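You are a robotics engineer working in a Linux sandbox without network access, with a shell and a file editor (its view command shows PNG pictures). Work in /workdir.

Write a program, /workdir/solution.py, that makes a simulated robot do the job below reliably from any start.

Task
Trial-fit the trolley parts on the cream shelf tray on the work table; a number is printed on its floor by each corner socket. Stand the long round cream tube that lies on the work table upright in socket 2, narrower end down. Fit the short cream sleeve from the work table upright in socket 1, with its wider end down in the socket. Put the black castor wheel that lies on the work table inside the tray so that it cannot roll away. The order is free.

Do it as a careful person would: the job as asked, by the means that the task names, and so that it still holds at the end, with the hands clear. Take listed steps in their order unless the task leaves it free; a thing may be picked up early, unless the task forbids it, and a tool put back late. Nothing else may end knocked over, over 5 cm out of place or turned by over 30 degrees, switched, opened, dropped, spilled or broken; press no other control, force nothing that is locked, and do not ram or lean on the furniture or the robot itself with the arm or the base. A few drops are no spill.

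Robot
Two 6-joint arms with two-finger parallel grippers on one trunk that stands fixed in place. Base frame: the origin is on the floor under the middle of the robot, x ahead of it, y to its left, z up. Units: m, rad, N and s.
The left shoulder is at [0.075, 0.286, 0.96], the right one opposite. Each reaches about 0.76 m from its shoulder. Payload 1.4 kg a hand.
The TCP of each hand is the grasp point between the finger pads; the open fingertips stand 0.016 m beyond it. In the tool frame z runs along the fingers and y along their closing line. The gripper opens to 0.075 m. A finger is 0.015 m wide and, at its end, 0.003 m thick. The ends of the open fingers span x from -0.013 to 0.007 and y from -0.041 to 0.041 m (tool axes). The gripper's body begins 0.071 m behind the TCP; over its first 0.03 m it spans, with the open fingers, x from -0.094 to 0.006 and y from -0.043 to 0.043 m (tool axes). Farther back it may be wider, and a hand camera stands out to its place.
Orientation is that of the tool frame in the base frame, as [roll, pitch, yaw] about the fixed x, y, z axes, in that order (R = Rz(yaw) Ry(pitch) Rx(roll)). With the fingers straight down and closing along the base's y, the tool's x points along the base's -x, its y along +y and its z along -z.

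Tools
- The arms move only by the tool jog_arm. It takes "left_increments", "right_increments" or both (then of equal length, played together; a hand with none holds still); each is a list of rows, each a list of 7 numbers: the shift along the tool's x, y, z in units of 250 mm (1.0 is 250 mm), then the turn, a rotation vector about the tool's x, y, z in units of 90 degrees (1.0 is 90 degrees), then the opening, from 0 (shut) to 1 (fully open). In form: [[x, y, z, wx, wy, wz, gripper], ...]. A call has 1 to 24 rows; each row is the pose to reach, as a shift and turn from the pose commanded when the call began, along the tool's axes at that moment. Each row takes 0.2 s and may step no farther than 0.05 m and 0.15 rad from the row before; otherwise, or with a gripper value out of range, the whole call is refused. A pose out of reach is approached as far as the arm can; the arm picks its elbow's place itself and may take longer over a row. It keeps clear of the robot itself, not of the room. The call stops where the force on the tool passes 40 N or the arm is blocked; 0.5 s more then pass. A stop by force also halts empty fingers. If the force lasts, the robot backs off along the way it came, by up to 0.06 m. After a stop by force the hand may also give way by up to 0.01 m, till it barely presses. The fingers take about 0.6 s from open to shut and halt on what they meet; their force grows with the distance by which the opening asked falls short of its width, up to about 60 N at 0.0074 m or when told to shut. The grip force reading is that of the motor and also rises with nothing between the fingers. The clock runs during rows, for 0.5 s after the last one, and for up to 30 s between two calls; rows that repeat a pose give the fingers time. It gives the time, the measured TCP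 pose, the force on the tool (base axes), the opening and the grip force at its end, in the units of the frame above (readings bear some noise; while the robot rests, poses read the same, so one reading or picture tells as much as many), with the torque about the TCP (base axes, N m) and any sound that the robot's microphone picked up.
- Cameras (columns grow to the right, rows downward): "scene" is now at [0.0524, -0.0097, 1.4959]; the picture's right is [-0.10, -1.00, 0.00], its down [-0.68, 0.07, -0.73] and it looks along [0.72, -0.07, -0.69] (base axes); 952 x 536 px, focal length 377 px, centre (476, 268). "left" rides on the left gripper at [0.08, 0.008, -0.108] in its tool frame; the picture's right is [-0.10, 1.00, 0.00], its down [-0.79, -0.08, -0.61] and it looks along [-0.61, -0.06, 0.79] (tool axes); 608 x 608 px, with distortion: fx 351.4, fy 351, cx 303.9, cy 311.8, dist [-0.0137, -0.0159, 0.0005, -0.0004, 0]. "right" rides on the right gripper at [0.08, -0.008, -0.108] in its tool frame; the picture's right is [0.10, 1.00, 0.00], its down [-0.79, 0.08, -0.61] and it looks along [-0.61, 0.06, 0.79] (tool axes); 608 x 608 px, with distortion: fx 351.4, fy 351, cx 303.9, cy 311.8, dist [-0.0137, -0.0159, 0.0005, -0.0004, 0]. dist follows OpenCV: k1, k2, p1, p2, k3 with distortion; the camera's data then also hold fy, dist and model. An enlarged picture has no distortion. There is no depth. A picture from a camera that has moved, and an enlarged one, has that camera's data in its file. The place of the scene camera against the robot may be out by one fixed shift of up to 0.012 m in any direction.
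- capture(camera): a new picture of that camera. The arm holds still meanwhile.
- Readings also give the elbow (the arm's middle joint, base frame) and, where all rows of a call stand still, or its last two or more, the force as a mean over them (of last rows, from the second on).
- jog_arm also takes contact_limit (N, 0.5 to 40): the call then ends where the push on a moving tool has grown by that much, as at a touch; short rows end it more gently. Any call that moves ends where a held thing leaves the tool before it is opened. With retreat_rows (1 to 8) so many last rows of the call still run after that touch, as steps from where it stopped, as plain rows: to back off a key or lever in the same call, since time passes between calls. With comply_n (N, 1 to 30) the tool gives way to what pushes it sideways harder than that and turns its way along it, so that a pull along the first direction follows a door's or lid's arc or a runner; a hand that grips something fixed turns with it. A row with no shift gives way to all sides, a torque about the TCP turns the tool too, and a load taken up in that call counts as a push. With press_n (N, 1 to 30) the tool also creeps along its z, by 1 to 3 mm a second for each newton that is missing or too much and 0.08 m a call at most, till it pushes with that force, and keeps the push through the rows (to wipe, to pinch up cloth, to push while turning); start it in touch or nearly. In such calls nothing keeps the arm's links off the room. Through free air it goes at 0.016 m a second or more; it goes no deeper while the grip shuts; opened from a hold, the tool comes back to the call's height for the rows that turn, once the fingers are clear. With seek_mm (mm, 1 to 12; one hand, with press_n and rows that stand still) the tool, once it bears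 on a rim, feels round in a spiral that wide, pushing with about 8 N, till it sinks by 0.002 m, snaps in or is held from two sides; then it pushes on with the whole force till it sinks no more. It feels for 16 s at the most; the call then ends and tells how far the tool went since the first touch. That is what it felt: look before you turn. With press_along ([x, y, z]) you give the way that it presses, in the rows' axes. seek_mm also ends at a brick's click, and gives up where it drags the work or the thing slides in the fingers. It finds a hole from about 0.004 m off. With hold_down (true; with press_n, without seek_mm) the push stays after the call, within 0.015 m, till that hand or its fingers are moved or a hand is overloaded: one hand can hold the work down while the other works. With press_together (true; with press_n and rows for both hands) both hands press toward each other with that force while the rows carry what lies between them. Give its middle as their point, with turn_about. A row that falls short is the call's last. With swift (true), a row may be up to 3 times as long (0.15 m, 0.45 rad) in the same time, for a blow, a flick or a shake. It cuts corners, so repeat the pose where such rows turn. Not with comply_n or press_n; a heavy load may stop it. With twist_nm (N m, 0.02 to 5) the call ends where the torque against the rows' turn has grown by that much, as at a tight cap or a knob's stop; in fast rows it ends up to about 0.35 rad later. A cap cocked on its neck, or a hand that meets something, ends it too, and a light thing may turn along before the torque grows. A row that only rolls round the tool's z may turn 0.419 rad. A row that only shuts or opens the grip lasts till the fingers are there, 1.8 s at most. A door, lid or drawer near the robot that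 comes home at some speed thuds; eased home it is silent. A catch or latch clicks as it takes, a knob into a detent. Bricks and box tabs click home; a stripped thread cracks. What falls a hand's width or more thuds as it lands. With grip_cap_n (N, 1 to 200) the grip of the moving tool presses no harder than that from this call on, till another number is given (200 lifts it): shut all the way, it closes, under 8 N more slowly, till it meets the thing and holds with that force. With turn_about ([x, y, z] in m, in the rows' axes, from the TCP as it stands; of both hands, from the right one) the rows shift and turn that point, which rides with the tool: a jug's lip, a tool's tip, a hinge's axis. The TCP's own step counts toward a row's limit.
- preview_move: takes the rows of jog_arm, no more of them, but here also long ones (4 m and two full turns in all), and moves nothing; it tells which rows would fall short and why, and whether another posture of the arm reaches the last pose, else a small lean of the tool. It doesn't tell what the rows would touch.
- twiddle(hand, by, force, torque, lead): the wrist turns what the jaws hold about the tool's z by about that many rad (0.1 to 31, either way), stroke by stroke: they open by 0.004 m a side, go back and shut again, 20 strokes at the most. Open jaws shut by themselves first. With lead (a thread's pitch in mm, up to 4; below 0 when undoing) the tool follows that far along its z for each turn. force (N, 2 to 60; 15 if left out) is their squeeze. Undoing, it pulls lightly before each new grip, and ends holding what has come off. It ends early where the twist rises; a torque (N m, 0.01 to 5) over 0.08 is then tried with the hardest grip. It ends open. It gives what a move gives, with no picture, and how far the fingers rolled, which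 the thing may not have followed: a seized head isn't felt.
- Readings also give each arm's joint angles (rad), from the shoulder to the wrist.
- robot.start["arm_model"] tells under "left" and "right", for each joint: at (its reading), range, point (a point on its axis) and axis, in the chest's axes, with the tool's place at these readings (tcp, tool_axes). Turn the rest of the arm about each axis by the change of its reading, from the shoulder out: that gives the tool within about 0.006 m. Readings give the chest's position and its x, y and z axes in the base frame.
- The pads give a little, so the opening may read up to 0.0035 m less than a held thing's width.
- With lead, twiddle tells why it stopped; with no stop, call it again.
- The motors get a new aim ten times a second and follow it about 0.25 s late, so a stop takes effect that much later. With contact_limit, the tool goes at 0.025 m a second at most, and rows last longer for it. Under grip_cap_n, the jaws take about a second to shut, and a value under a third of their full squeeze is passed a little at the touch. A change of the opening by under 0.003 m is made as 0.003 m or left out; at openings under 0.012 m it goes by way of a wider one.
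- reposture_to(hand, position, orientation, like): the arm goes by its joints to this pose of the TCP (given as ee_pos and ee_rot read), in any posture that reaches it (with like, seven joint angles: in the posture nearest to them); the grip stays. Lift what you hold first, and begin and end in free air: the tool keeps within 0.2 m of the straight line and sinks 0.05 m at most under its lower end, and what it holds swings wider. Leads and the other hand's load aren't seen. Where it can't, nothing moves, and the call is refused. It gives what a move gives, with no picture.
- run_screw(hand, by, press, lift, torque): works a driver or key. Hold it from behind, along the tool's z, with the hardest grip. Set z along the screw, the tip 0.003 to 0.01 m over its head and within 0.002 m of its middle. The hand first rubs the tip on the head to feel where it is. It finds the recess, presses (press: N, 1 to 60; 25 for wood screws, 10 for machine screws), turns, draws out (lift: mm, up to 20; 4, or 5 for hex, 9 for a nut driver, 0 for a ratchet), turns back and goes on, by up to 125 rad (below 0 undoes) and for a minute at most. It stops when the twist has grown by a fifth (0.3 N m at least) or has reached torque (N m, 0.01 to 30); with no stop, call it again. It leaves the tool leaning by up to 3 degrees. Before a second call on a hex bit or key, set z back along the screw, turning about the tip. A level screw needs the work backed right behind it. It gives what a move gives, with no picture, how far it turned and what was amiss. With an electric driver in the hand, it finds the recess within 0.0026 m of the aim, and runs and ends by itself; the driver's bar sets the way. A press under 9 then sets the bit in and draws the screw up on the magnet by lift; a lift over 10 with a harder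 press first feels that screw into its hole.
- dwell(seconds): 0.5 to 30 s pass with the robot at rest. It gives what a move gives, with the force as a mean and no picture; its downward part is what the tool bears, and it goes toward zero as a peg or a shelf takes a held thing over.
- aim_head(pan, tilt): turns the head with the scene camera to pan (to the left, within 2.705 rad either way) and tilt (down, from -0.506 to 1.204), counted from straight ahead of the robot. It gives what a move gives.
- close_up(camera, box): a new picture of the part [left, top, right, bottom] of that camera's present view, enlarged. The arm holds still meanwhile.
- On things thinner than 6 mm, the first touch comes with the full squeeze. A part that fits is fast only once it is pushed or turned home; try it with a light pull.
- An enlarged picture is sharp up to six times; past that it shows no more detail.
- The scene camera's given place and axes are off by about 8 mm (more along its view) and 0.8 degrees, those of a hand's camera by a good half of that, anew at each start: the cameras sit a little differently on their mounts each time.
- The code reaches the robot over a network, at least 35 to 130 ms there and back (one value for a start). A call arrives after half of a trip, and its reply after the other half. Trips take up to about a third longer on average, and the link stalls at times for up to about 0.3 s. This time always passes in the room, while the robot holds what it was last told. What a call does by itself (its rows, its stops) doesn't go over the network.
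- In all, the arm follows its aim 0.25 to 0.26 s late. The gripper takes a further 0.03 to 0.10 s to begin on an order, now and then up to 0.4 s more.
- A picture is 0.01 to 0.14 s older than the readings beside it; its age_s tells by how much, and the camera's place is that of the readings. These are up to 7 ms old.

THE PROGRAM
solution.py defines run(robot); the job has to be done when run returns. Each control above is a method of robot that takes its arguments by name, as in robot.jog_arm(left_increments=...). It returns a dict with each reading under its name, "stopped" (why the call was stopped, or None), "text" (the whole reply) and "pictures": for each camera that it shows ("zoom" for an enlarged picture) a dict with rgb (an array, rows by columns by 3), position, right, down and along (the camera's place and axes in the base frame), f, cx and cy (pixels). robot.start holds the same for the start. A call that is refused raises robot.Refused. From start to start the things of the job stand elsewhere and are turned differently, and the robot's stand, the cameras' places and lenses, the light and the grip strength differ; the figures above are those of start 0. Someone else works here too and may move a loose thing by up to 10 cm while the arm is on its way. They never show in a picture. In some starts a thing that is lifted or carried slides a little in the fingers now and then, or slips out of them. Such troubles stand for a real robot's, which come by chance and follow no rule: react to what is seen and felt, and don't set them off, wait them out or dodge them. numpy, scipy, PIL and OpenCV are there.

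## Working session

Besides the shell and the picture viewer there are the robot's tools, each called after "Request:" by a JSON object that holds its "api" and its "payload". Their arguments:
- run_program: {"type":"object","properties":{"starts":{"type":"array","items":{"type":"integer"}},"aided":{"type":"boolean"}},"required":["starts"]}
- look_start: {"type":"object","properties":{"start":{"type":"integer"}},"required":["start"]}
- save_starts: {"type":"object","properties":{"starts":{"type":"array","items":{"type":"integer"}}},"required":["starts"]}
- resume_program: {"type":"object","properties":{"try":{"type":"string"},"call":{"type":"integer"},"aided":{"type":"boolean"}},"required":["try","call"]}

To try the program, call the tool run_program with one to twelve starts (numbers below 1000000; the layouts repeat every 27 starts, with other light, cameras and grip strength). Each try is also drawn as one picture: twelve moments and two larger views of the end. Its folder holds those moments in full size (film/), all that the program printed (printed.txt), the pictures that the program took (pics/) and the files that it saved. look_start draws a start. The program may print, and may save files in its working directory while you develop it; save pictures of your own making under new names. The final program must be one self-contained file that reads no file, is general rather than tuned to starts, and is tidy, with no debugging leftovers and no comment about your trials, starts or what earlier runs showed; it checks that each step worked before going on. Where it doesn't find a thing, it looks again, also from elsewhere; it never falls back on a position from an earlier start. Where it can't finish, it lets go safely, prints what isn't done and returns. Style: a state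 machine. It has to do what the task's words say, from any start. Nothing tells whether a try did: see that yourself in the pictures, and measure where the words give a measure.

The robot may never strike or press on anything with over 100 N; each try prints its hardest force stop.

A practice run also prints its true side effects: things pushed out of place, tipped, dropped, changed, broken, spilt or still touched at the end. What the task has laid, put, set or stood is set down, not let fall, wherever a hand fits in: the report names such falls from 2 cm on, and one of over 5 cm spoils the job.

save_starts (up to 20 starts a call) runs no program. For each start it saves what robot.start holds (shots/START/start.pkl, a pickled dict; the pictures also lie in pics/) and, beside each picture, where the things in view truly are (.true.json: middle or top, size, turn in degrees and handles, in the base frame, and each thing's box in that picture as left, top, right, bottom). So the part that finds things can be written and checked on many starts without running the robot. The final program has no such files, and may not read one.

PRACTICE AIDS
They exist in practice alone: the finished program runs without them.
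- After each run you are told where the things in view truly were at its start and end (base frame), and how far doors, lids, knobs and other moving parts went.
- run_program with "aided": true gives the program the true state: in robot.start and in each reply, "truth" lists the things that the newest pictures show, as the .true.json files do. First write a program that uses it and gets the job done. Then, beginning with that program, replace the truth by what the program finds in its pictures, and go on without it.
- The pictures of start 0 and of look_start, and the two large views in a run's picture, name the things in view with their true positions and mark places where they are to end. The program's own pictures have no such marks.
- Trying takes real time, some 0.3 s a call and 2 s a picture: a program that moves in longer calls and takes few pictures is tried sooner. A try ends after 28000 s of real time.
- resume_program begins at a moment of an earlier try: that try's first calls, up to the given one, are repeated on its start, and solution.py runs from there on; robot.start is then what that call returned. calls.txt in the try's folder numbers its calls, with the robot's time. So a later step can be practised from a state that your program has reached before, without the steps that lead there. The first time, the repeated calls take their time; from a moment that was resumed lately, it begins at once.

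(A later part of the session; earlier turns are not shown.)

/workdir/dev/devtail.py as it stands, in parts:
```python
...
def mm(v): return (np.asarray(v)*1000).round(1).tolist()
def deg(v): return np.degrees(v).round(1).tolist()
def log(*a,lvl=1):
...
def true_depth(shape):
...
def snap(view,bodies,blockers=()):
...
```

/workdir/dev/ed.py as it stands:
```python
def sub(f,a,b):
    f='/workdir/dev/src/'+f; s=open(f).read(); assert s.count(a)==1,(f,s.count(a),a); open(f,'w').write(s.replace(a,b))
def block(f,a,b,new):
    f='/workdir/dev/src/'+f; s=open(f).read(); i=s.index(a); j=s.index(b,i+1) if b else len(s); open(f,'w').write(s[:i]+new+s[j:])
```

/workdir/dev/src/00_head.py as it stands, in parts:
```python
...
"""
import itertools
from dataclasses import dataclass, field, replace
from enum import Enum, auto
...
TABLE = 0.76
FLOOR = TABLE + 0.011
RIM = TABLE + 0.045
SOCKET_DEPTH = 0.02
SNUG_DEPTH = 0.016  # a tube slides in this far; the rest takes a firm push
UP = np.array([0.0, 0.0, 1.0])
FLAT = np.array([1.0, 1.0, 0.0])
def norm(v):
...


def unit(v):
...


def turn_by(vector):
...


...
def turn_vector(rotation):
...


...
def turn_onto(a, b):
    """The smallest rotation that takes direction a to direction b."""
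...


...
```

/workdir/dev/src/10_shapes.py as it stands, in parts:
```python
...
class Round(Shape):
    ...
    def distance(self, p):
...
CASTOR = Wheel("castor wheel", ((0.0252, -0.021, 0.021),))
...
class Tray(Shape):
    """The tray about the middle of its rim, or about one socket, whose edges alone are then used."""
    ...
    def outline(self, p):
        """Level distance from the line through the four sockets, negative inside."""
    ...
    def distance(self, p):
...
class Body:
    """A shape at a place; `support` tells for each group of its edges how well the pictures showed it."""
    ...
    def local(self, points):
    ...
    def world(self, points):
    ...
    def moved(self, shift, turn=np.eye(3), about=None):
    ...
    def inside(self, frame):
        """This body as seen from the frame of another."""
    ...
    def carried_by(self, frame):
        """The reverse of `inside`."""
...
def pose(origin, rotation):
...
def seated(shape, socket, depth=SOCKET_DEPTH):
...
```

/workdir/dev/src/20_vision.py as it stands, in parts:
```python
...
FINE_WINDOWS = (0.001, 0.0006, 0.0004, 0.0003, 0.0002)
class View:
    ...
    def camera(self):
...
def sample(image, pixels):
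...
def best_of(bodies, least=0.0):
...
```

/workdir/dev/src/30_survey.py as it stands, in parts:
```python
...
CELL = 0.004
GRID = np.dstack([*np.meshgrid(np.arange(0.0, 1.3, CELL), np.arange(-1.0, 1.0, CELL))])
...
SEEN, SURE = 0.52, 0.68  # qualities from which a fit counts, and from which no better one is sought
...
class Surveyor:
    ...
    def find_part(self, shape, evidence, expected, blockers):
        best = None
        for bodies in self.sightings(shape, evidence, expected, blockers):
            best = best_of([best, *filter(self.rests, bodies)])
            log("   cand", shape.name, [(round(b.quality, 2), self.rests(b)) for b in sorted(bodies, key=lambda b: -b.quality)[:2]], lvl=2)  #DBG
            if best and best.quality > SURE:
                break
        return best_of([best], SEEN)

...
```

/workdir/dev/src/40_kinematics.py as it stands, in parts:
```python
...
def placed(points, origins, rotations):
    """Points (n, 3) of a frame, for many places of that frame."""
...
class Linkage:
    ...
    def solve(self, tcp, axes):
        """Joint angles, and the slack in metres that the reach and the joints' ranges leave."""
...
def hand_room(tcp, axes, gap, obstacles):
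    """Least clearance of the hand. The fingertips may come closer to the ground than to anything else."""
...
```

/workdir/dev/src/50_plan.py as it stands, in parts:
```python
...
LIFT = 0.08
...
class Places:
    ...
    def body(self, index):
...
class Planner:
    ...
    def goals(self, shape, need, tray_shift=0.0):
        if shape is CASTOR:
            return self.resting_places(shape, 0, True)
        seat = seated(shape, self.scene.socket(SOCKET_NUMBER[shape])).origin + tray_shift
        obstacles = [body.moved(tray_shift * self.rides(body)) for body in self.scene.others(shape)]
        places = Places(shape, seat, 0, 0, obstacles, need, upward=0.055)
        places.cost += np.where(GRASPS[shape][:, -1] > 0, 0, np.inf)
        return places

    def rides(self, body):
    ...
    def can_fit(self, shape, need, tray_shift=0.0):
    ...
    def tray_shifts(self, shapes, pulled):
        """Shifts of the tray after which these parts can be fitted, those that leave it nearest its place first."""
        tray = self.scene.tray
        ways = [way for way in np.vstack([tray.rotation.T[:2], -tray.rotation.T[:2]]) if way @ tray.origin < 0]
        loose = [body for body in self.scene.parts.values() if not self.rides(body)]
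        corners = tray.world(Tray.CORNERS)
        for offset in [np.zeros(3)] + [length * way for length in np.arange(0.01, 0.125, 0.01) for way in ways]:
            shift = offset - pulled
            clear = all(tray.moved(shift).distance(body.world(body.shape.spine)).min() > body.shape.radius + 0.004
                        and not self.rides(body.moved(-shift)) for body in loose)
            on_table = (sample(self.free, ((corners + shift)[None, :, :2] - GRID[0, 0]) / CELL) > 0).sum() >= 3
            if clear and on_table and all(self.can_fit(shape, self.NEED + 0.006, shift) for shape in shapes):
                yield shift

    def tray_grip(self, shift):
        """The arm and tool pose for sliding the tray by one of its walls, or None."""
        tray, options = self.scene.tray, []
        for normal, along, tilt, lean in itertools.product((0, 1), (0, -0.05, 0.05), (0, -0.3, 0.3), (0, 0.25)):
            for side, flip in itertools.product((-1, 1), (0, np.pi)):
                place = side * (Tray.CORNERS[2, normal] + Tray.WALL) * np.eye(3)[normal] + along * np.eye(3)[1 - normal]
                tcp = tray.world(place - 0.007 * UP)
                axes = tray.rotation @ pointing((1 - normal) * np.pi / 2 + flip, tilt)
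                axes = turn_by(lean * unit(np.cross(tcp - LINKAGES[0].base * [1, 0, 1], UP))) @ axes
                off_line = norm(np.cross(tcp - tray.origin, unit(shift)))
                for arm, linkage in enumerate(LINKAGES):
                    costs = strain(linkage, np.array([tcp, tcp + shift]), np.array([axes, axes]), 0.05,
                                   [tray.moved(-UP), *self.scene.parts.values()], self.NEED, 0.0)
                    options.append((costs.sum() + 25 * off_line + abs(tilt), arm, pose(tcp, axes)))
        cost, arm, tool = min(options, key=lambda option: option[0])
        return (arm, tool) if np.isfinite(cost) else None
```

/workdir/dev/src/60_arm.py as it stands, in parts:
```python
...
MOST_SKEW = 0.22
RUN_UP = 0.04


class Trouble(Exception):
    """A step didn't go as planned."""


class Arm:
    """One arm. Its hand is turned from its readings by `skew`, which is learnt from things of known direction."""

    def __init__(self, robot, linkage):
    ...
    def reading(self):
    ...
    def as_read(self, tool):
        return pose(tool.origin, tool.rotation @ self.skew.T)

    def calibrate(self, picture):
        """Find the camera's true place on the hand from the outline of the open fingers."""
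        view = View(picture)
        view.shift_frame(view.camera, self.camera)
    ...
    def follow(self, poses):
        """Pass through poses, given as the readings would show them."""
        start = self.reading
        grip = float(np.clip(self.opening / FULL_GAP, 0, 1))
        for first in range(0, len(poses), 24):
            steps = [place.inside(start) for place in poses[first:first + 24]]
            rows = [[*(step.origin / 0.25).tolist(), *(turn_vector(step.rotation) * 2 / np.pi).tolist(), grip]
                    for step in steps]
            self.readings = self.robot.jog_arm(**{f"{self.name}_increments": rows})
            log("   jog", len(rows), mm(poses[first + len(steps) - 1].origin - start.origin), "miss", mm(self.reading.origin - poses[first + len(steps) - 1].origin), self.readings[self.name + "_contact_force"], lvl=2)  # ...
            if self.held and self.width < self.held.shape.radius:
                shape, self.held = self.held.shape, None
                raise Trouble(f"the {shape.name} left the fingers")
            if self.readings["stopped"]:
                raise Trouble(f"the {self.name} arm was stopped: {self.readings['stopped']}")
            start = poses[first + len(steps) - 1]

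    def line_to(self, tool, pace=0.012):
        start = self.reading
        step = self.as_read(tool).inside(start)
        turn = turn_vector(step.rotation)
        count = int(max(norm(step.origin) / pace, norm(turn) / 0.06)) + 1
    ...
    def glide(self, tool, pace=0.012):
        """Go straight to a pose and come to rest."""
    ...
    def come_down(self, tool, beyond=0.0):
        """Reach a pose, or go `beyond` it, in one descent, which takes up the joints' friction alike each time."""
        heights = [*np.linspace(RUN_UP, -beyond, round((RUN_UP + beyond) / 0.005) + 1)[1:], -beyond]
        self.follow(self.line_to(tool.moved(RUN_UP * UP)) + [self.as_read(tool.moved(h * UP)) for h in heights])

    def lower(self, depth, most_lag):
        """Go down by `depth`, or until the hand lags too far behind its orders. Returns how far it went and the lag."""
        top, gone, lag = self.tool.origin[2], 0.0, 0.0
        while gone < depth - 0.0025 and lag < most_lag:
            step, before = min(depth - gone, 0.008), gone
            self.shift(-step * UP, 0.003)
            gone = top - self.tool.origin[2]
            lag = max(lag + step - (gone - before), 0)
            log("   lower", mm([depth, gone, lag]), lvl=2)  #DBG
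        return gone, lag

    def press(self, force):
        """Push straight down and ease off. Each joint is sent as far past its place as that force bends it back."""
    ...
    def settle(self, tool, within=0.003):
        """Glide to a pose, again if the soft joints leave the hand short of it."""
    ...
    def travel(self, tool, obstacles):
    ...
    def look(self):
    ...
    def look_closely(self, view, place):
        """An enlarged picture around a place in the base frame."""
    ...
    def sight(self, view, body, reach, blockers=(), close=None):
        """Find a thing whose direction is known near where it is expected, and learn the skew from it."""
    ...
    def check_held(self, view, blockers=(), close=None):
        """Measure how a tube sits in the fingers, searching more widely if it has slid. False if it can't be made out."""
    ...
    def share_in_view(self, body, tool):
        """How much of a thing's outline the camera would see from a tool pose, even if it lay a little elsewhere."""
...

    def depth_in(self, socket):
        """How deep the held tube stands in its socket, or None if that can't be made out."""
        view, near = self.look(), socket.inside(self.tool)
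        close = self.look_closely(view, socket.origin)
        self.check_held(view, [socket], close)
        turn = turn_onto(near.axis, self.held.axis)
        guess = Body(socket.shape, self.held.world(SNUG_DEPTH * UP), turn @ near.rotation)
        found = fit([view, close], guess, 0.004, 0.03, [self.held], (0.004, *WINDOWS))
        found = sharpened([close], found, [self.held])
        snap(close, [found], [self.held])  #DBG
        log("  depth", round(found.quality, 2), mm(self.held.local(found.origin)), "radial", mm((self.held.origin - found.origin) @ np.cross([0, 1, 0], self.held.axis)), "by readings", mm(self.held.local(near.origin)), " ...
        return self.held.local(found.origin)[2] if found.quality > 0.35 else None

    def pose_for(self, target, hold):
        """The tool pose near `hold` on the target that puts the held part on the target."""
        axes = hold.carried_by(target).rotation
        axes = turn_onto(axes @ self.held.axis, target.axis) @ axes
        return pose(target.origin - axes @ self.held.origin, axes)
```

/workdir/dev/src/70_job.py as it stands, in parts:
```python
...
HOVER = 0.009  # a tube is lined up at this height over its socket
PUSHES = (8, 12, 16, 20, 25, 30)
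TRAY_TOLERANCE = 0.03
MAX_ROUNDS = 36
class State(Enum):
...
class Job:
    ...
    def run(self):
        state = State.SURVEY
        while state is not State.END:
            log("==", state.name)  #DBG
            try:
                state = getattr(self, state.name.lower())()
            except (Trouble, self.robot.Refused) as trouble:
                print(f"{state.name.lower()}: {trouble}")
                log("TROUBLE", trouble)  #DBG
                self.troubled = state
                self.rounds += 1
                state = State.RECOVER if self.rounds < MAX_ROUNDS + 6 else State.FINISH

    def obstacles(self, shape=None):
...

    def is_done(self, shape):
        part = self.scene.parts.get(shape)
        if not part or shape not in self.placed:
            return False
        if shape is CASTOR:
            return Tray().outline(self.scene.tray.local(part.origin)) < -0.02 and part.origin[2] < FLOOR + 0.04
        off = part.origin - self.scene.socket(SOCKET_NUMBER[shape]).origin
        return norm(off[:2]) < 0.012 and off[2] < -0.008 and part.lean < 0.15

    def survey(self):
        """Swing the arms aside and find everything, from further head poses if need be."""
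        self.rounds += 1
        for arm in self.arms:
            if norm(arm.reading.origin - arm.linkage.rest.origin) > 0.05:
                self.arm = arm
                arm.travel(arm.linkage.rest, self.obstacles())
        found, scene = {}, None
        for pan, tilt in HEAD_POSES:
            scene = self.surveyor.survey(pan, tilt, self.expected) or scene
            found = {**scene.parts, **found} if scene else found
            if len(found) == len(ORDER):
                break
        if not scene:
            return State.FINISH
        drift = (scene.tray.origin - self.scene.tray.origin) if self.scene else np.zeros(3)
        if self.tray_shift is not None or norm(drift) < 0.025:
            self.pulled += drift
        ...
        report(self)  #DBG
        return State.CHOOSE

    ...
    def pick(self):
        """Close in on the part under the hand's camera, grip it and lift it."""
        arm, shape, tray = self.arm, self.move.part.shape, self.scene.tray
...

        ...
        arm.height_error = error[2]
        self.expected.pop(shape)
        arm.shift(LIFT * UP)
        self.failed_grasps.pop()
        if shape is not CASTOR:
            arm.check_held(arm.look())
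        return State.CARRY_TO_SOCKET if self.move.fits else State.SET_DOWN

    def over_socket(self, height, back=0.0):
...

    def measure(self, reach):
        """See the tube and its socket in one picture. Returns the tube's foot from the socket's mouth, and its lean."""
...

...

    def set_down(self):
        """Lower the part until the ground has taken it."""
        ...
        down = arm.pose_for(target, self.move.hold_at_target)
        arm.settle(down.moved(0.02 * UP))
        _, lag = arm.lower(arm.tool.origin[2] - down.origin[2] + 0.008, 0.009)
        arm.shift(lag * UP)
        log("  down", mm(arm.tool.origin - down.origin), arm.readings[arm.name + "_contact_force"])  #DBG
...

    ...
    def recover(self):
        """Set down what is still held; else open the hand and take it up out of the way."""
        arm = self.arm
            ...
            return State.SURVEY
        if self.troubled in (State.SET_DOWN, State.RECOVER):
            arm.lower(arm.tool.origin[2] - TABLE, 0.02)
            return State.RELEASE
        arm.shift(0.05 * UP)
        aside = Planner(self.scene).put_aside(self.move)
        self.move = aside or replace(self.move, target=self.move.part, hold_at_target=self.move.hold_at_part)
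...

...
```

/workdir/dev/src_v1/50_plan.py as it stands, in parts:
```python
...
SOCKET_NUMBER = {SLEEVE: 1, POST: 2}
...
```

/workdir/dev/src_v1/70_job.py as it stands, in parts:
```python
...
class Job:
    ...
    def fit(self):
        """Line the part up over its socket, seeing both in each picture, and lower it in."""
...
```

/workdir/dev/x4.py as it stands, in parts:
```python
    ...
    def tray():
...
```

```bash
cd /workdir/dev && cat > /tmp/e1.py <<'E'
import sys; sys.path.insert(0,'/workdir/dev')
from ed import *
sub('60_arm.py','RUN_UP = 0.04\n','RUN_UPS = (0.04, 0.03, 0.02)\nLEAST_SLACK = 0.014\n')
sub('60_arm.py','''        return pose(tool.origin, tool.rotation @ self.skew.T)
''','''        return pose(tool.origin, tool.rotation @ self.skew.T)

    def slack(self, tool):
        return self.linkage.solve(tool.origin, self.as_read(tool).rotation)[1]
''')
sub('60_arm.py','''            start = poses[first + len(steps) - 1]

''','''            start = poses[first + len(steps) - 1]
            if norm(self.reading.origin - start.origin) > 0.03: log("SHORT", self.readings["text"][:500])  #DBG
            if norm(self.reading.origin - start.origin) > 0.05:
                raise Trouble(f"the {self.name} hand fell short of its way")

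''')
block('60_arm.py','        heights = [*np.linspace(RUN_UP','\n    def lower','''        rise = next((h for h in RUN_UPS if self.slack(tool.moved(h * UP)) > LEAST_SLACK), RUN_UPS[-1])
        heights = [*np.linspace(rise, -beyond, round((rise + beyond) / 0.005) + 1)[1:], -beyond]
        self.follow(self.line_to(tool.moved(rise * UP)) + [self.as_read(tool.moved(h * UP)) for h in heights])
''')
block('60_arm.py','    def depth_in','    def pose_for','''    def depth_in(self, socket):
        """How deep the held tube is seen to stand in its socket, or None if that can't be made out."""
        view = self.look()
        close = self.look_closely(view, socket.origin)
        self.check_held(view, [socket], close)
        near = socket.inside(self.tool)
        rotation = turn_onto(near.axis, self.held.axis) @ near.rotation
        guesses = [Body(socket.shape, self.held.world(depth * UP), rotation) for depth in np.arange(0.008, 0.022, 0.001)]
        found = best_of((fit([close], guess, 0.001, 0.03, [self.held], FINE_WINDOWS) for guess in guesses), 0.3)
        snap(close, [found], [self.held])  #DBG
        log("  depth", found and (round(found.quality, 2), mm(self.held.local(found.origin))), "by readings", mm(self.held.local(near.origin)), "true", true_depth(self.held.shape))  #DBG
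        mouth = found and self.held.local(found.origin)
        return mouth[2] if found and norm(mouth[:2]) < 0.003 else None

''')
sub('50_plan.py','upward=0.055','upward=0.06')
block('50_plan.py','        for offset in [np.zeros(3)]','    def tray_grip','''        offsets = [np.zeros(3)] + [length * way for length in np.arange(0.01, 0.125, 0.01) for way in ways]
        for need, offset in itertools.product((self.NEED + 0.014, self.NEED + 0.005), offsets):
            shift = offset - pulled
            clear = all(tray.moved(shift).distance(body.world(body.shape.spine)).min() > body.shape.radius + 0.004
                        and not self.rides(body.moved(-shift)) for body in loose)
            on_table = (sample(self.free, ((corners + shift)[None, :, :2] - GRID[0, 0]) / CELL) > 0).sum() >= 3
            if clear and on_table and all(self.can_fit(shape, need, shift) for shape in shapes):
                yield shift

''')
sub('30_survey.py','''            if best and best.quality > SURE:
                break
''','''            if best and best.quality > (0.6 if expected and norm(best.origin - expected.origin) < 0.01 else SURE):
                break
''')
J='70_job.py'
sub(J,'PUSHES = (8, 12, 16, 20, 25, 30)\n','''ENTRY_SHORT, ENTRY_LEANS = 0.002, (0.06, 0.04, 0.02, 0.0)
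PUSHES = (14, 17, 20, 24, 28)
''')
sub(J,'''                state = State.RECOVER if self.rounds < MAX_ROUNDS + 6 else State.FINISH
''','''                state = State.RECOVER if self.rounds < MAX_ROUNDS + 6 or self.arm.held else State.FINISH
''')
block(J,'    def is_done','    def survey','''    def is_at_goal(self, shape):
        part = self.scene.parts.get(shape)
        if not part:
            return False
        if shape is CASTOR:
            return Tray().outline(self.scene.tray.local(part.origin)) < -0.02 and part.origin[2] < FLOOR + 0.04
        off = part.origin - self.scene.socket(SOCKET_NUMBER[shape]).origin
        return norm(off[:2]) < 0.012 and off[2] < -0.006 and part.lean < 0.2

    def is_done(self, shape):
        return shape in self.placed and self.is_at_goal(shape)

''')
sub(J,'''        self.expected.pop(shape)
        arm.shift(LIFT * UP)
''','''        self.expected.pop(shape)
        if shape is not CASTOR and self.is_at_goal(shape):
            self.socket = self.scene.socket(SOCKET_NUMBER[shape]).moved(error)
            return State.PUSH_HOME
        arm.shift(LIFT * UP)
''')
sub(J,'''"""Close in on the part under the hand's camera, grip it and lift it."""''','''"""Close in on the part under the hand's camera, grip it and lift it, unless it stands in its socket."""''')
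block(J,'    def measure','    def set_down','''    def foot_from_socket(self):
        return self.arm.held.carried_by(self.arm.tool).origin - self.socket.origin

    def is_in_socket(self):
        foot = self.foot_from_socket()
        return foot[2] < -0.005 and norm(foot[:2]) < 0.015

    def outward(self):
        return unit((self.socket.origin - self.arm.linkage.base) * FLAT)

    def entry_pose(self, height):
        """The tube leans away from the shoulder with its foot a little short, since a push slides the foot outward."""
        outward, foot = self.outward(), self.socket.origin + height * UP
        tools = [self.over_socket(height).moved(-ENTRY_SHORT * outward, turn_by(lean * np.cross(UP, outward)), foot)
                 for lean in ENTRY_LEANS]
        return next((tool for tool in tools if self.arm.slack(tool.moved(RUN_UPS[1] * UP)) > LEAST_SLACK), tools[-1])

    def measure(self, reach):
        """See the tube and its socket in one picture."""
        arm, view = self.arm, self.arm.look()
        shape = arm.held.shape
        close = arm.look_closely(view, self.socket.origin + HOVER / 2 * UP) if reach < 0.02 else None
        if not arm.check_held(view, [self.socket], close):
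            raise Trouble(f"the {shape.name} can't be made out in the fingers")
        socket = arm.sight(view, self.socket, reach, close=close)
        if not socket or norm(socket.origin - self.scene.socket(SOCKET_NUMBER[shape]).origin) > 0.05:
            raise Trouble("the socket isn't where it was seen")
        self.socket = socket
        log("  miss rtz", mm(np.array([self.outward(), np.cross(UP, self.outward()), UP]) @ self.foot_from_socket()), deg(np.cross(UP, arm.held.carried_by(arm.tool).axis)), "skew", deg(turn_vector(arm.skew)), arm.readings[arm.name + "_contact_force"])  #DBG

    def carry_to_socket(self):
        """Bring the tube upright before its socket and find that with the hand's camera."""
        arm, shape = self.arm, self.arm.held.shape
        self.socket, self.entries = self.scene.socket(SOCKET_NUMBER[shape]), 0
        self.check_hold()
        spots = [self.over_socket(height, back) for height in (0.032, 0.042) for back in (0, 0.025, 0.05)]
        log("  spots", [(round(arm.share_in_view(self.socket, tool)), round(1000 * arm.slack(tool.moved(0.018 * UP)))) for tool in spots])  #DBG
        spot = max(spots, key=lambda tool: (min(arm.slack(tool.moved(0.018 * UP)), LEAST_SLACK),
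                                            arm.share_in_view(self.socket, tool)))
        arm.travel(spot.moved(0.018 * UP), self.obstacles(shape))
        arm.settle(spot, 0.006)
        self.measure(0.04)
        return State.LINE_UP

    def check_hold(self):
        """The tube may have slid in the fingers, so that the hand couldn't take it all the way in."""
        arm, shape = self.arm, self.arm.held.shape
        socket = self.scene.socket(SOCKET_NUMBER[shape])
        tool = arm.pose_for(seated(shape, socket), self.move.hold_at_target)
        room = hand_room(tool.origin, tool.rotation, arm.width, self.obstacles(shape))
        log("  hold", mm([arm.slack(tool), room]), mm(tool.origin - socket.origin))  #DBG
        if arm.slack(tool) < 0.008 or room < -0.003 or tool.origin[2] > RIM + 0.06:
            raise Trouble(f"the {shape.name} doesn't sit right in the fingers")

    def line_up(self):
        """Come down over the socket again and again, until the tube ends up where it is meant to."""
        for attempt in range(8):
            self.arm.come_down(self.entry_pose(HOVER if attempt else 2 * HOVER))
            self.measure(0.012)
            miss = self.foot_from_socket() + ENTRY_SHORT * self.outward()
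            along, across = miss @ self.outward(), miss @ np.cross(UP, self.outward())
            if attempt and max(abs(across), abs(along) / 3) < 0.0005 + 0.00015 * attempt and miss[2] > 0.002:
                break
        self.check_hold()
        return State.ENTER

    def enter(self):
        """Lower the tube into the socket and set it upright there; if it stays on the rim, line it up anew."""
        arm = self.arm
        arm.come_down(self.entry_pose(HOVER), HOVER + SNUG_DEPTH + 0.002)
        log("  entered rtz", mm(np.array([self.outward(), np.cross(UP, self.outward()), UP]) @ self.foot_from_socket()), true_depth(arm.held.shape), arm.readings[arm.name + "_contact_force"])  #DBG
        if not self.is_in_socket():
            arm.lower(self.foot_from_socket()[2] + SNUG_DEPTH, 0.005)
            log("  entered rtz", mm(np.array([self.outward(), np.cross(UP, self.outward()), UP]) @ self.foot_from_socket()), true_depth(arm.held.shape), arm.readings[arm.name + "_contact_force"])  #DBG
        if self.is_in_socket():
            arm.glide(self.over_socket(-SNUG_DEPTH - 0.002), 0.003)
            log("  upright rtz", mm(np.array([self.outward(), np.cross(UP, self.outward()), UP]) @ self.foot_from_socket()), true_depth(arm.held.shape), arm.readings[arm.name + "_contact_force"])  #DBG
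            return State.PUSH_HOME
        self.entries += 1
        if self.entries > 5:
            raise Trouble(f"the {arm.held.shape.name} doesn't go into its socket")
        arm.shift(0.03 * UP)
        return State.LINE_UP

    def push_home(self):
        """Push the tube down, harder each time, until it is seen at the bottom of the socket."""
        arm, shape, before = self.arm, self.arm.held.shape, 0.0
        arm.depth_in(self.socket)  #DBG
        for force in PUSHES:
            was = arm.tool  #DBG
            with contextlib.suppress(Blocked):
                arm.press(force)
            log("  pushed", force, mm(arm.tool.origin - was.origin), deg(turn_vector(arm.tool.rotation @ was.rotation.T)), arm.readings[arm.name + "_contact_force"])  #DBG
            depth = arm.depth_in(self.socket) or -self.foot_from_socket()[2] - 0.001
            if depth > SOCKET_DEPTH - 0.0005 or SOCKET_DEPTH - 0.0015 < depth < before + 0.0003:
                break
            before = depth
        else:
            print(f"The {shape.name} is {depth * 1000:.0f} mm deep in its socket and goes no further.")
        self.placed.add(shape)
        return State.RELEASE

''')
sub(J,'''        arm.settle(down.moved(0.02 * UP))
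        _, lag = arm.lower(arm.tool.origin[2] - down.origin[2] + 0.008, 0.009)
''','''        arm.come_down(down.moved(0.015 * UP))
        log("  above", mm(arm.tool.origin - down.origin), arm.readings[arm.name + "_contact_force"])  #DBG
        lag = arm.lower(arm.tool.origin[2] - down.origin[2] + 0.007, 0.012)
''')
sub('60_arm.py','Returns how far it went and the lag.','Returns that lag.')
sub('60_arm.py','        return gone, lag\n','        return lag\n')
sub('60_arm.py','''    """A step didn't go as planned."""
''','''    """A step didn't go as planned."""


class Blocked(Trouble):
    """Something stopped the arm."""
''')
sub('60_arm.py','raise Trouble(f"the {self.name} arm was stopped','raise Blocked(f"the {self.name} arm was stopped')
sub('00_head.py','import itertools\n','import contextlib\nimport itertools\n')
block(J,'        if self.troubled in (State.SET_DOWN','        arm.shift(0.05 * UP)\n        aside','''        if self.troubled in (State.ENTER, State.PUSH_HOME) and self.is_in_socket():
            return State.RELEASE
        if self.troubled in (State.SET_DOWN, State.RECOVER):
            with contextlib.suppress(Blocked, self.robot.Refused):
                arm.lower(arm.tool.origin[2] - TABLE, 0.025)
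            return State.RELEASE
''')
sub(J,'''"""Set down what is still held; else open the hand and take it up out of the way."""''','''"""Set down what is still held, or leave it in its socket; else open the hand and take it out of the way."""''')
E
python /tmp/e1.py && ./build.sh && (python t4.py 2 7 8 9 10 13 16 > /tmp/p_a.txt &  python t4.py 17 18 19 21 24 26 > /tmp/p_b.txt; wait); cat /tmp/p_a.txt /tmp/p_b.txt
```

```text
1738 ../solution.py
2 ca:R0/30>[ .6 -.1]0T(46,55,65) sh:L47/45(59,62,73) TRAY[-.06  .01]L lo:R64/70(51,41,66) 0s
7 ca:R0/15>[ .43 -.03]0T(47,50,62) TRAY[-.09 -.  ]L sh:R47/54(79,19,63) lo:R150/120>[.25 .11]0T(48,60,85) lo:L64/70(64,41,67) 2s
8 ca:R0/45>[ .6  -.03]0T(48,70,74) sh:L47/45(60,59,69) TRAY[-.08  .01]L lo:R64/70(51,41,69) 0s
9 ca:R0/30>[ .6 -.1]0T(46,54,65) TRAY[-.07 -.01]L sh:L47/54(72,61,65) lo:R64/70(51,57,79) 0s
10 ca:R0/15>[ .5  -.17]0T(47,44,55) TRAY[-.05  .  ]R sh:L47/54(59,61,63) lo:R64/70(49,71,81) 0s
13 ca:R0/15>[ .43 -.03]0T(52,45,62) TRAY[-.1 -. ]L sh:L47/35>[.5  .11]0T(49,20,57) sh:R47/54(79,34,63) lo:R150/120>[.25 .11]0T(61,55,85) lo:L64/70(64,37,66) 3s
16 ca:R0/30>[.39 .14]0T(53,38,72) TRAY[-.1   .02]L sh:L47/54(55,50,68) lo:L80/120>[.29 .28]-15T(74,54,58) lo:L64/70(53,33,67) 2s
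17 ca:R0/15>[ .5  -.21]0T(46,43,53) TRAY[-.05  .  ]R sh:L47/54(64,55,66) lo:R150/120>[ .29 -.45]-90(41,21,46) lo:R64/70(38,83,97) 2s
18 ca:R0/15>[.39 .  ]0T(49,43,62) TRAY[-.04  .01]L sh:L47/35>[.5  .07]0T(50,23,58) sh:R47/54(71,30,63) lo:R80/132>[.36 .11]0T(70,58,86) lo:L150/120>[.32 .32]75(63,36,56) lo:L64/70(43,55,71) 4s
19 ca:R0/15>[.39 .  ]0T(52,45,62) TRAY[-.07  .  ]R sh:L47/35>[.5  .11]0T(50,19,57) sh:R47/54(71,27,63) lo:R150/120>[.25 .14]-15T(61,62,91) lo:L64/70(62,43,66) 3s
21 ca:R0/15>[ .53 -.21]0T(47,43,57) TRAY[-.03  .  ]R sh:L47/54(62,66,63) lo:R64/70(49,67,81) 0s
24 ca:R0/45>[.43 .21]0T(66,37,78) TRAY[-.07 -.05]L sh:L47/54(42,92,59) lo:L80/132>[.32 .25]45T(87,55,71) lo:L64/70(50,40,57) 1s
26 ca:R0/15>[.36 .07]0T(51,40,69) TRAY[-.02  .  ]L sh:L47/35>[.46 .18]0T(68,44,55) sh:R47/54(75,35,65) lo:L80/132>[.29 .46]90(85,73,58) lo:L64/70(38,59,70) 3s
```

Request:
{"api": "run_program", "payload": {"starts": [2,13,9,24], "aided": true}}

```text
start 2: the program ran to its end; ended at 455 s after 271 calls; force stops 0; side effects: none; picture: runs/021_start2/film.png
truly, at the start (base frame, m): trolley post middle [0.452, -0.371, 0.777], turned -124.0 degrees; shelf tray socket number 2 top [0.82, -0.206, 0.785], turned -6.0 degrees; castor middle [0.296, -0.385, 0.768], turned 140.0 degrees; shelf tray top [0.68, 0.059, 0.771], turned -6.0 degrees; short sleeve middle [0.427, 0.275, 0.787], turned -103.0 degrees; shelf tray socket number 1 top [0.492, -0.174, 0.785], turned -6.0 degrees; castor wheel middle [0.273, -0.402, 0.799], turned to 57.9 degrees (shut 0.0, open 360.0); castor swivel middle [0.274, -0.4, 0.784], turned to -8.3 degrees (shut 0.0, open 360.0); castor wheel middle [0.263, -0.409, 0.778], turned to 58.6 degrees (shut 0.0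, open 360.0)
truly, at the end (base frame, m): trolley post middle [0.781, -0.227, 0.955], turned 3.0 degrees; shelf tray socket number 2 top [0.781, -0.227, 0.785], turned -13.0 degrees; castor middle [0.618, -0.089, 0.792], turned 122.0 degrees; shelf tray top [0.675, 0.053, 0.771], turned -13.0 degrees; short sleeve middle [0.459, -0.155, 0.811], turned -175.0 degrees; shelf tray socket number 1 top [0.459, -0.155, 0.785], turned -13.0 degrees
truly, parts that move: castor wheel turns from 0 (shut) to 360 (open) degrees: 57.9 at the start, 57.9 to 58.6 on the way, 58.6 at the end; castor swivel turns from 0 (shut) to 360 (open) degrees: -8.3 at the start, -8.3 to -8.3 on the way, -8.3 at the end; castor wheel turns from 0 (shut) to 360 (open) degrees: 58.1 at the start, 57.9 to 58.1 on the way, 57.9 at the end; castor wheel turns from 0 (shut) to 360 (open) degrees: 57.8 at the start, 57.8 to 57.9 on the way, 57.9 at the end; castor wheel turns from 0 (shut) to 360 (open) degrees: 57.8 at the start, 57.8 to 57.9 on the way, 57.9 at the end; castor wheel turns from 0 (shut) to 360 (open) degrees: 57.8 at the start, 57.8 to 57.9 on the way, 57.9 at the end; castor wheel turns from 0 (shut) to 360 (open) degrees: 57.8 at the start, 57.8 to 57.9 on the way, 57.9 at the end; castor wheel turns from 0 (shut) to 360 (open) degrees: 57.8 at the start, 57.8 to 57.9 on the way, 57.9 at the end
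All three parts are in place.

start 13: the program ran to its end; ended at 1085 s after 638 calls; force stops 0; side effects: none; picture: runs/021_start13/film.png
truly, at the start (base frame, m): trolley post middle [0.402, -0.321, 0.777], turned -124.0 degrees; castor middle [0.246, -0.335, 0.768], turned 140.0 degrees; shelf tray top [0.555, 0.034, 0.771], turned 91.0 degrees; short sleeve middle [0.463, 0.339, 0.787], turned -26.0 degrees; shelf tray socket number 1 top [0.807, -0.129, 0.785], turned 91.0 degrees; castor wheel middle [0.223, -0.352, 0.799], turned to 57.9 degrees (shut 0.0, open 360.0); castor swivel middle [0.224, -0.35, 0.784], turned to -8.3 degrees (shut 0.0, open 360.0); castor wheel middle [0.213, -0.359, 0.778], turned to 58.6 degrees (shut 0.0, open 360.0); shelf tray middle [0.555, 0.034, 0.783], turned 91.0 degrees
truly, at the end (base frame, m): trolley post middle [0.402, -0.321, 0.777], turned -124.0 degrees; shelf tray socket number 2 top [0.693, 0.217, 0.785], turned 93.0 degrees; castor middle [0.367, -0.029, 0.792], turned 125.0 degrees; shelf tray top [0.452, 0.038, 0.771], turned 93.0 degrees; short sleeve middle [0.711, -0.113, 0.811], turned -102.0 degrees; shelf tray socket number 1 top [0.711, -0.113, 0.785], turned 93.0 degrees
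truly, parts that move: castor wheel turns from 0 (shut) to 360 (open) degrees: 57.9 at the start, 57.9 to 58.6 on the way, 57.9 at the end; castor swivel turns from 0 (shut) to 360 (open) degrees: -8.3 at the start, -8.3 to -8 on the way, -8 at the end; castor wheel turns from 0 (shut) to 360 (open) degrees: 58.6 at the start, 57.9 to 58.6 on the way, 57.9 at the end; castor wheel turns from 0 (shut) to 360 (open) degrees: 58.6 at the start, 57.9 to 58.6 on the way, 57.9 at the end; castor wheel turns from 0 (shut) to 360 (open) degrees: 58.6 at the start, 57.9 to 58.6 on the way, 57.9 at the end; castor wheel turns from 0 (shut) to 360 (open) degrees: 58.6 at the start, 57.9 to 58.6 on the way, 57.9 at the end; castor wheel turns from 0 (shut) to 360 (open) degrees: 58.6 at the start, 57.9 to 58.6 on the way, 57.9 at the end; castor wheel turns from 0 (shut) to 360 (open) degrees: 58.6 at the start, 57.9 to 58.6 on the way, 57.9 at the end
slide_tray: the left hand fell short of its way
slide_tray: the fingers missed the tray's wall
slide_tray: the fingers missed the tray's wall
slide_tray: the fingers missed the tray's wall
slide_tray: the fingers missed the tray's wall
slide_tray: the fingers missed the tray's wall
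slide_tray: the fingers missed the tray's wall
slide_tray: the fingers missed the tray's wall
slide_tray: the fingers missed the tray's wall
slide_tray: the fingers missed the tray's wall
slide_tray: the fingers missed the tray's wall
slide_tray: the fingers missed the tray's wall
slide_tray: the fingers missed the tray's wall
slide_tray: the fingers missed the tray's wall
slide_tray: the fingers missed the tray's wall
slide_tray: the fingers missed the tray's wall
Not done: long tube.

start 9: the program ran to its end; ended at 380 s after 230 calls; force stops 0; side effects: none; picture: runs/021_start9/film.png
truly, at the start (base frame, m): trolley post middle [0.452, -0.371, 0.777], turned -124.0 degrees; shelf tray socket number 2 top [0.471, 0.283, 0.785], turned -174.0 degrees; castor middle [0.296, -0.385, 0.768], turned 140.0 degrees; shelf tray top [0.662, 0.053, 0.771], turned -174.0 degrees; short sleeve middle [0.36, 0.191, 0.787], turned -5.0 degrees; castor wheel middle [0.273, -0.402, 0.799], turned to 57.9 degrees (shut 0.0, open 360.0); castor swivel middle [0.274, -0.4, 0.784], turned to -8.3 degrees (shut 0.0, open 360.0); castor wheel middle [0.263, -0.409, 0.778], turned to 58.6 degrees (shut 0.0, open 360.0)
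truly, at the end (base frame, m): trolley post middle [0.472, 0.282, 0.955], turned 51.0 degrees; shelf tray socket number 2 top [0.472, 0.282, 0.785], turned -171.0 degrees; shelf tray top [0.675, 0.061, 0.771], turned -171.0 degrees; short sleeve middle [0.798, 0.334, 0.811], turned 46.0 degrees; shelf tray socket number 1 top [0.798, 0.334, 0.785], turned -171.0 degrees
truly, parts that move: castor wheel turns from 0 (shut) to 360 (open) degrees: 57.9 at the start, 57.9 to 58.6 on the way, 57.9 at the end; castor swivel turns from 0 (shut) to 360 (open) degrees: -8.3 at the start, -8.3 to -7.9 on the way, -7.9 at the end; castor wheel turns from 0 (shut) to 360 (open) degrees: 58.5 at the start, 57.9 to 58.5 on the way, 57.9 at the end; castor wheel turns from 0 (shut) to 360 (open) degrees: 57.6 at the start, 57.6 to 57.9 on the way, 57.9 at the end; castor wheel turns from 0 (shut) to 360 (open) degrees: 57.6 at the start, 57.6 to 57.9 on the way, 57.9 at the end; castor wheel turns from 0 (shut) to 360 (open) degrees: 57.6 at the start, 57.6 to 57.9 on the way, 57.9 at the end; castor wheel turns from 0 (shut) to 360 (open) degrees: 57.6 at the start, 57.6 to 57.9 on the way, 57.9 at the end; castor wheel turns from 0 (shut) to 360 (open) degrees: 57.6 at the start, 57.6 to 57.9 on the way, 57.9 at the end
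All three parts are in place.

start 24: the program ran to its end; ended at 651 s after 431 calls; force stops 1, the hardest at 40 N; side effects: none; picture: runs/021_start24/film.png
truly, at the start (base frame, m): trolley post middle [0.652, -0.013, 0.777], turned -79.0 degrees; castor middle [0.552, -0.133, 0.768], turned -175.0 degrees; shelf tray top [0.506, 0.363, 0.771], turned 125.0 degrees; short sleeve middle [0.158, 0.519, 0.787], turned 129.0 degrees; shelf tray socket number 1 top [0.805, 0.37, 0.785], turned 125.0 degrees; castor wheel middle [0.548, -0.162, 0.799], turned to 57.9 degrees (shut 0.0, open 360.0); castor wheel middle [0.545, -0.174, 0.778], turned to 58.6 degrees (shut 0.0, open 360.0); castor swivel middle [0.547, -0.159, 0.784], turned to -8.3 degrees (shut 0.0, open 360.0); shelf tray middle [0.506, 0.363, 0.783], turned 125.0 degrees
truly, at the end (base frame, m): trolley post middle [0.718, 0.56, 0.955], turned 3.0 degrees; shelf tray socket number 2 top [0.718, 0.56, 0.785], turned 100.0 degrees; castor middle [0.37, 0.335, 0.792], turned 162.0 degrees; shelf tray top [0.501, 0.354, 0.771], turned 100.0 degrees; short sleeve middle [0.775, 0.236, 0.811], turned -2.0 degrees; shelf tray socket number 1 top [0.775, 0.236, 0.785], turned 100.0 degrees; castor wheel middle [0.344, 0.303, 0.804], turned to 65.8 degrees (shut 0.0, open 360.0)
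truly, parts that move: castor wheel turns from 0 (shut) to 360 (open) degrees: 57.9 at the start, 57.9 to 58.6 on the way, 57.9 at the end; castor swivel turns from 0 (shut) to 360 (open) degrees: -8.3 at the start, -8.7 to -6.1 on the way, -6.2 at the end; castor wheel turns from 0 (shut) to 360 (open) degrees: 2.4 at the start, 2.4 to 57.7 on the way, 57.7 at the end; castor wheel turns from 0 (shut) to 360 (open) degrees: 2.6 at the start, 2.6 to 57.7 on the way, 57.7 at the end; castor wheel turns from 0 (shut) to 360 (open) degrees: 57.4 at the start, 4.8 to 57.4 on the way, 4.8 at the end; castor wheel turns from 0 (shut) to 360 (open) degrees: 5 at the start, 5 to 65.7 on the way, 65.7 at the end; castor wheel turns from 0 (shut) to 360 (open) degrees: 5 at the start, 5 to 65.7 on the way, 65.7 at the end; castor wheel turns from 0 (shut) to 360 (open) degrees: 5 at the start, 5 to 65.7 on the way, 65.7 at the end
pick: the right arm was stopped: stopped in row 2 (right hand): the force on the tool passed its limit at 40 N (the readings are from after the stop); the commanded pose is now the measured one
pick: the right hand fell short of its way
All three parts are in place.
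```

```bash
cd /workdir/runs; cat > /workdir/dev/lg.sh <<'E'
#!/bin/bash
# lg.sh RUN PATTERN
grep -v '\]\.' /workdir/runs/$1/log.txt | grep -E "${2:-.}" | cut -c1-${3:-170}
E
chmod +x /workdir/dev/lg.sh; /workdir/dev/lg.sh 021_start2 'move|tray|left|pinched|miss|entered|upright|pushed|depth|TROUBLE|SHORT|above|down|released'
```

```text
[0] calib left ([-2.6, -3.2, 4.1], 0.86)
[15] tray [677.5, 52.0, 805.0] -6.0 0.86 {1: 0, 2: 1, 3: 2, 4: 3} pulled [0.0, 0.0, 0.0] true [0.68, 0.059, 0.771]
[15] move castor wheel right [0.   0.   0.52 0.3  1.  ] [600.0, -105.0, 792.0] False
[28]   above [1.8, 2.3, 20.3] [-0.6, -0.8, 1.7]
[33]   down [3.3, 1.8, -5.5] [0.2, -0.8, 0.6]
[36]   released ([0.601, -0.102, 0.792], [0.0, 0.0, 1.0])
[50] tray [677.4, 52.0, 805.0] -6.0 0.84 {1: 0, 2: 1, 3: 2, 4: 3} pulled [-0.1, -0.0, 0.0] true [0.68, 0.059, 0.771]
[50] move short sleeve left [0.05 0.01 0.79 0.   1.  ] [487.2, -179.4, 785.0] True
[75]   miss rtz [-0.7, -3.4, 24.2] [1.7, -0.5, 0.0] skew [-1.5, 0.3, 1.4] [-3.1, 3.2, 0.9]
[78]   miss rtz [-3.2, -8.0, 16.7] [1.6, 0.8, -0.0] skew [-1.5, 0.7, 1.4] [-0.1, -1.3, 0.7]
[81]   miss rtz [-3.0, 0.3, 7.5] [0.3, 0.7, -0.0] skew [-1.4, 0.3, 1.4] [3.6, -3.4, 0.7]
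[82]   entered rtz [0.3, -0.1, -9.6] (8.5, 0, [0.492, -0.174, 0.785]) [-0.7, 0.1, 1.4]
[83]   upright rtz [3.3, -0.3, -16.6] (15.5, 1, [0.494, -0.176, 0.785]) [0.6, -2.3, 2.1]
[85]   depth (0.82, [-0.4, -0.1, 15.7]) by readings [-3.2, 1.2, 16.4] true (15.5, 1, [0.494, -0.176, 0.785])
[86]   pushed 14 [0.6, -0.8, -4.8] [0.2, -0.1, -0.3] [-4.7, 3.0, 2.5]
[88]   depth (0.81, [-0.0, -0.0, 20.5]) by readings [-3.7, 1.4, 21.2] true (20.5, 0, [0.494, -0.177, 0.785])
[91]   released ([0.494, -0.177, 0.811], 0)
[106] tray [678.7, 50.7, 805.0] -5.6 0.81 {1: 0, 2: 1, 3: 2, 4: 3} pulled [1.1, -1.4, 0.0] true [0.681, 0.057, 0.771]
[106] tray left [-70.8, 8.2, 0.0] [506.2, 67.7, 798.0]
[116]   pinched 0.0172 [-3.5, 1.7, -2.0]
[116]   left [-70.8, 8.2, 0.0] [-3.1, 1.2, 2.9]
[117]   left [-4.5, -0.8, -0.4] [6.6, -1.7, 3.1]
[118]   left [0.1, -0.7, -0.2] [5.6, -1.8, 2.7]
[134] tray [605.2, 55.4, 805.0] -8.0 0.8 {1: 0, 2: 1, 3: 2, 4: 3} pulled [-72.4, 3.4, 0.0] true [0.608, 0.062, 0.771]
[134] tray left [32.8, 2.2, -0.0] [426.6, 30.1, 798.0]
[141]   pinched 0.0172 [-4.1, 2.3, -1.1]
[141]   left [32.8, 2.2, -0.0] [-0.2, 0.8, 2.8]
[142]   left [9.1, 1.2, 0.1] [-6.8, 2.8, 2.3]
[143]   left [3.0, 0.3, 0.3] [-5.6, 2.5, 3.2]
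[159] tray [631.3, 48.3, 805.0] -10.8 0.81 {1: 0, 2: 1, 3: 2, 4: 3} pulled [-46.3, -3.7, 0.0] true [0.634, 0.055, 0.771]
[159] move long tube right [0.06 0.   1.22 0.   1.  ] [746.3, -228.2, 785.0] True
[175]   miss rtz [-65.0, -16.6, 37.0] [-1.4, 2.8, 0.0] skew [-0.2, -1.1, 0.6] [-4.8, -0.3, 1.2]
[178]   miss rtz [1.6, -2.5, 20.5] [-1.2, 3.6, 0.0] skew [-0.2, -0.9, 0.6] [0.3, -0.6, 0.6]
[181]   miss rtz [-2.2, 1.0, 7.4] [-0.4, 3.6, 0.0] skew [-0.2, -0.6, 0.5] [2.2, -0.9, 1.2]
[184]   miss rtz [-1.7, 1.3, 8.3] [-0.3, 3.9, 0.0] skew [-0.2, -0.6, 0.5] [-0.3, 0.3, 1.3]
[187]   miss rtz [-2.5, 3.3, 8.3] [-0.2, 3.3, 0.0] skew [-0.2, -0.6, 0.5] [0.0, -0.1, 1.2]
[190]   miss rtz [-1.3, 2.3, 9.7] [-0.2, 3.7, 0.0] skew [-0.2, -0.7, 0.6] [-0.8, -0.1, 1.7]
[193]   miss rtz [-2.0, -0.7, 7.7] [-0.4, 3.3, 0.0] skew [-0.2, -0.6, 0.6] [0.7, 0.0, 1.8]
[194]   entered rtz [0.5, 0.2, -12.9] (13.0, 3, [0.752, -0.221, 0.785]) [1.4, -0.2, 1.4]
[195]   upright rtz [4.0, 1.4, -16.0] (15.0, 0, [0.754, -0.22, 0.785]) [3.6, -0.1, 1.3]
[197]   depth (0.69, [0.3, 0.2, 15.4]) by readings [-3.5, -0.7, 16.2] true (15.0, 0, [0.754, -0.22, 0.785])
[198]   pushed 14 [-0.6, 0.5, -4.6] [0.4, -0.5, -0.1] [-2.8, -0.8, 1.4]
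[200]   depth None by readings [-0.9, -1.5, 23.8] true (20.0, 0, [0.753, -0.221, 0.785])
[203]   released ([0.753, -0.221, 0.955], 0)
[228] tray [632.1, 47.9, 805.0] -10.6 0.71 {1: 0, 2: 1, 3: 2, 4: 3} pulled [-45.4, -4.1, 0.0] true [0.635, 0.054, 0.771]
[228] tray left [45.4, 4.1, 0.0] [452.6, 30.7, 798.0]
[238]   pinched 0.0172 [-5.2, 2.6, -1.3]
[238]   left [45.4, 4.1, 0.0] [-1.7, 1.7, 1.9]
[239]   left [7.2, 2.9, 0.0] [-7.0, 2.9, 2.1]
[240]   left [6.5, 2.6, 0.0] [-3.3, -0.8, 2.8]
[241]   left [5.4, 1.5, 0.0] [0.2, -5.2, 3.8]
[242]   left [-0.1, -3.4, 0.2] [-2.1, -1.5, 5.5]
[271] tray [672.5, 46.5, 805.0] -13.1 0.73 {1: 0, 2: 1, 3: 2, 4: 3} pulled [-5.0, -5.5, 0.0] true [0.675, 0.053, 0.771]
```

```bash
/workdir/dev/lg.sh 021_start13 'move|tray|left|pinched|TROUBLE|SHORT' 500 | head -40
```

```text
[0] calib left ([0.8, -4.9, 2.0], 0.84)
[20] tray [567.9, 35.3, 805.0] -89.3 0.83 {3: 0, 4: 1, 1: 2, 2: 3} pulled [0.0, 0.0, 0.0] true [0.555, 0.034, 0.771]
[20] move castor wheel right [0.   0.   0.26 0.   1.  ] [425.0, -35.0, 792.0] False
[59] tray [568.0, 35.3, 805.0] -89.3 0.83 {3: 0, 4: 1, 1: 2, 2: 3} pulled [0.0, 0.0, 0.0] true [0.555, 0.034, 0.771]
[59] tray left [-110.0, -1.4, 0.0] [515.8, 207.9, 798.0]
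[66]   pinched 0.0173 [0.4, -4.7, -0.1]
[66]   left [-110.0, -1.4, 0.0] [-4.4, 1.6, 0.5]
[67]   left [-14.6, 8.6, 0.4] [6.4, 0.1, 1.5]
[68]   left [-6.8, 7.9, -0.1] [5.1, -1.6, 0.0]
[69]   left [-5.3, 6.4, -1.8] [2.1, -0.1, -0.5]
[70]   left [-1.2, 1.2, -1.9] [0.8, -0.5, -0.1]
[85] tray [456.8, 40.3, 805.0] -87.9 0.77 {3: 0, 4: 1, 1: 2, 2: 3} pulled [-111.1, 5.1, 0.0] true [0.444, 0.039, 0.771]
[85] move short sleeve left [0.05 0.01 0.61 0.   1.  ] [495.0, 105.0, 770.5] False
[130] tray [456.8, 40.3, 805.0] -87.9 0.76 {3: 0, 4: 1, 1: 2, 2: 3} pulled [-111.1, 5.1, 0.0] true [0.444, 0.039, 0.771]
[130] move short sleeve right [0.05 0.01 0.94 0.2  1.  ] [712.8, -115.2, 785.0] True
[211] tray [465.3, 38.9, 805.0] -86.6 0.73 {3: 0, 4: 1, 1: 2, 2: 3} pulled [-102.6, 3.6, 0.0] true [0.452, 0.038, 0.771]
[211] tray left [42.7, -7.1, 0.0] [204.5, 73.6, 798.0]
[218] SHORT t: 352.2
left_ee_pos: [0.2042, 0.076, 0.8492]
left_ee_rot: [3.121, -0.337, 1.618]
left_contact_force: [-0.1, 0.5, 2.0]
left_ft_torque: [-0.02, 0.03, 0.02]
left_width: 0.0547
left_gripper_force: 0.0
left_joint angles: [1.145, 0.536, 0.0, 1.791, 1.121, 1.714, -0.36]
left_elbow: [0.1239, 0.159, 1.1871]
left hand out of reach, approached as far as the arm can: row 1 (row 1: the arm would meet the robot's body; short by 0.011 m and 0.0 rad)
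[218] TROUBLE the left hand fell short of its way
[233] tray [465.3, 38.9, 805.0] -86.6 0.73 {3: 0, 4: 1, 1: 2, 2: 3} pulled [-102.6, 3.6, 0.0] true [0.452, 0.038, 0.771]
[233] tray left [42.7, -7.1, 0.0] [204.5, 73.6, 798.0]
[240] SHORT t: 395.4
left_ee_pos: [0.2083, 0.0745, 0.8425]
left_ee_rot: [3.138, -0.299, 1.635]
left_contact_force: [0.8, 0.6, 2.5]
left_ft_torque: [0.03, 0.0, 0.01]
left_width: 0.0547
left_gripper_force: 0.1
left_joint angles: [1.119, 0.534, 0.0, 1.808, 1.075, 1.686, -0.372]
left_elbow: [0.1271, 0.161, 1.187]
left hand out of reach, approached as far as the arm can: row 1 (row 1: the arm would meet the robot's body; short by 0.012 m and 0.0 rad)
```

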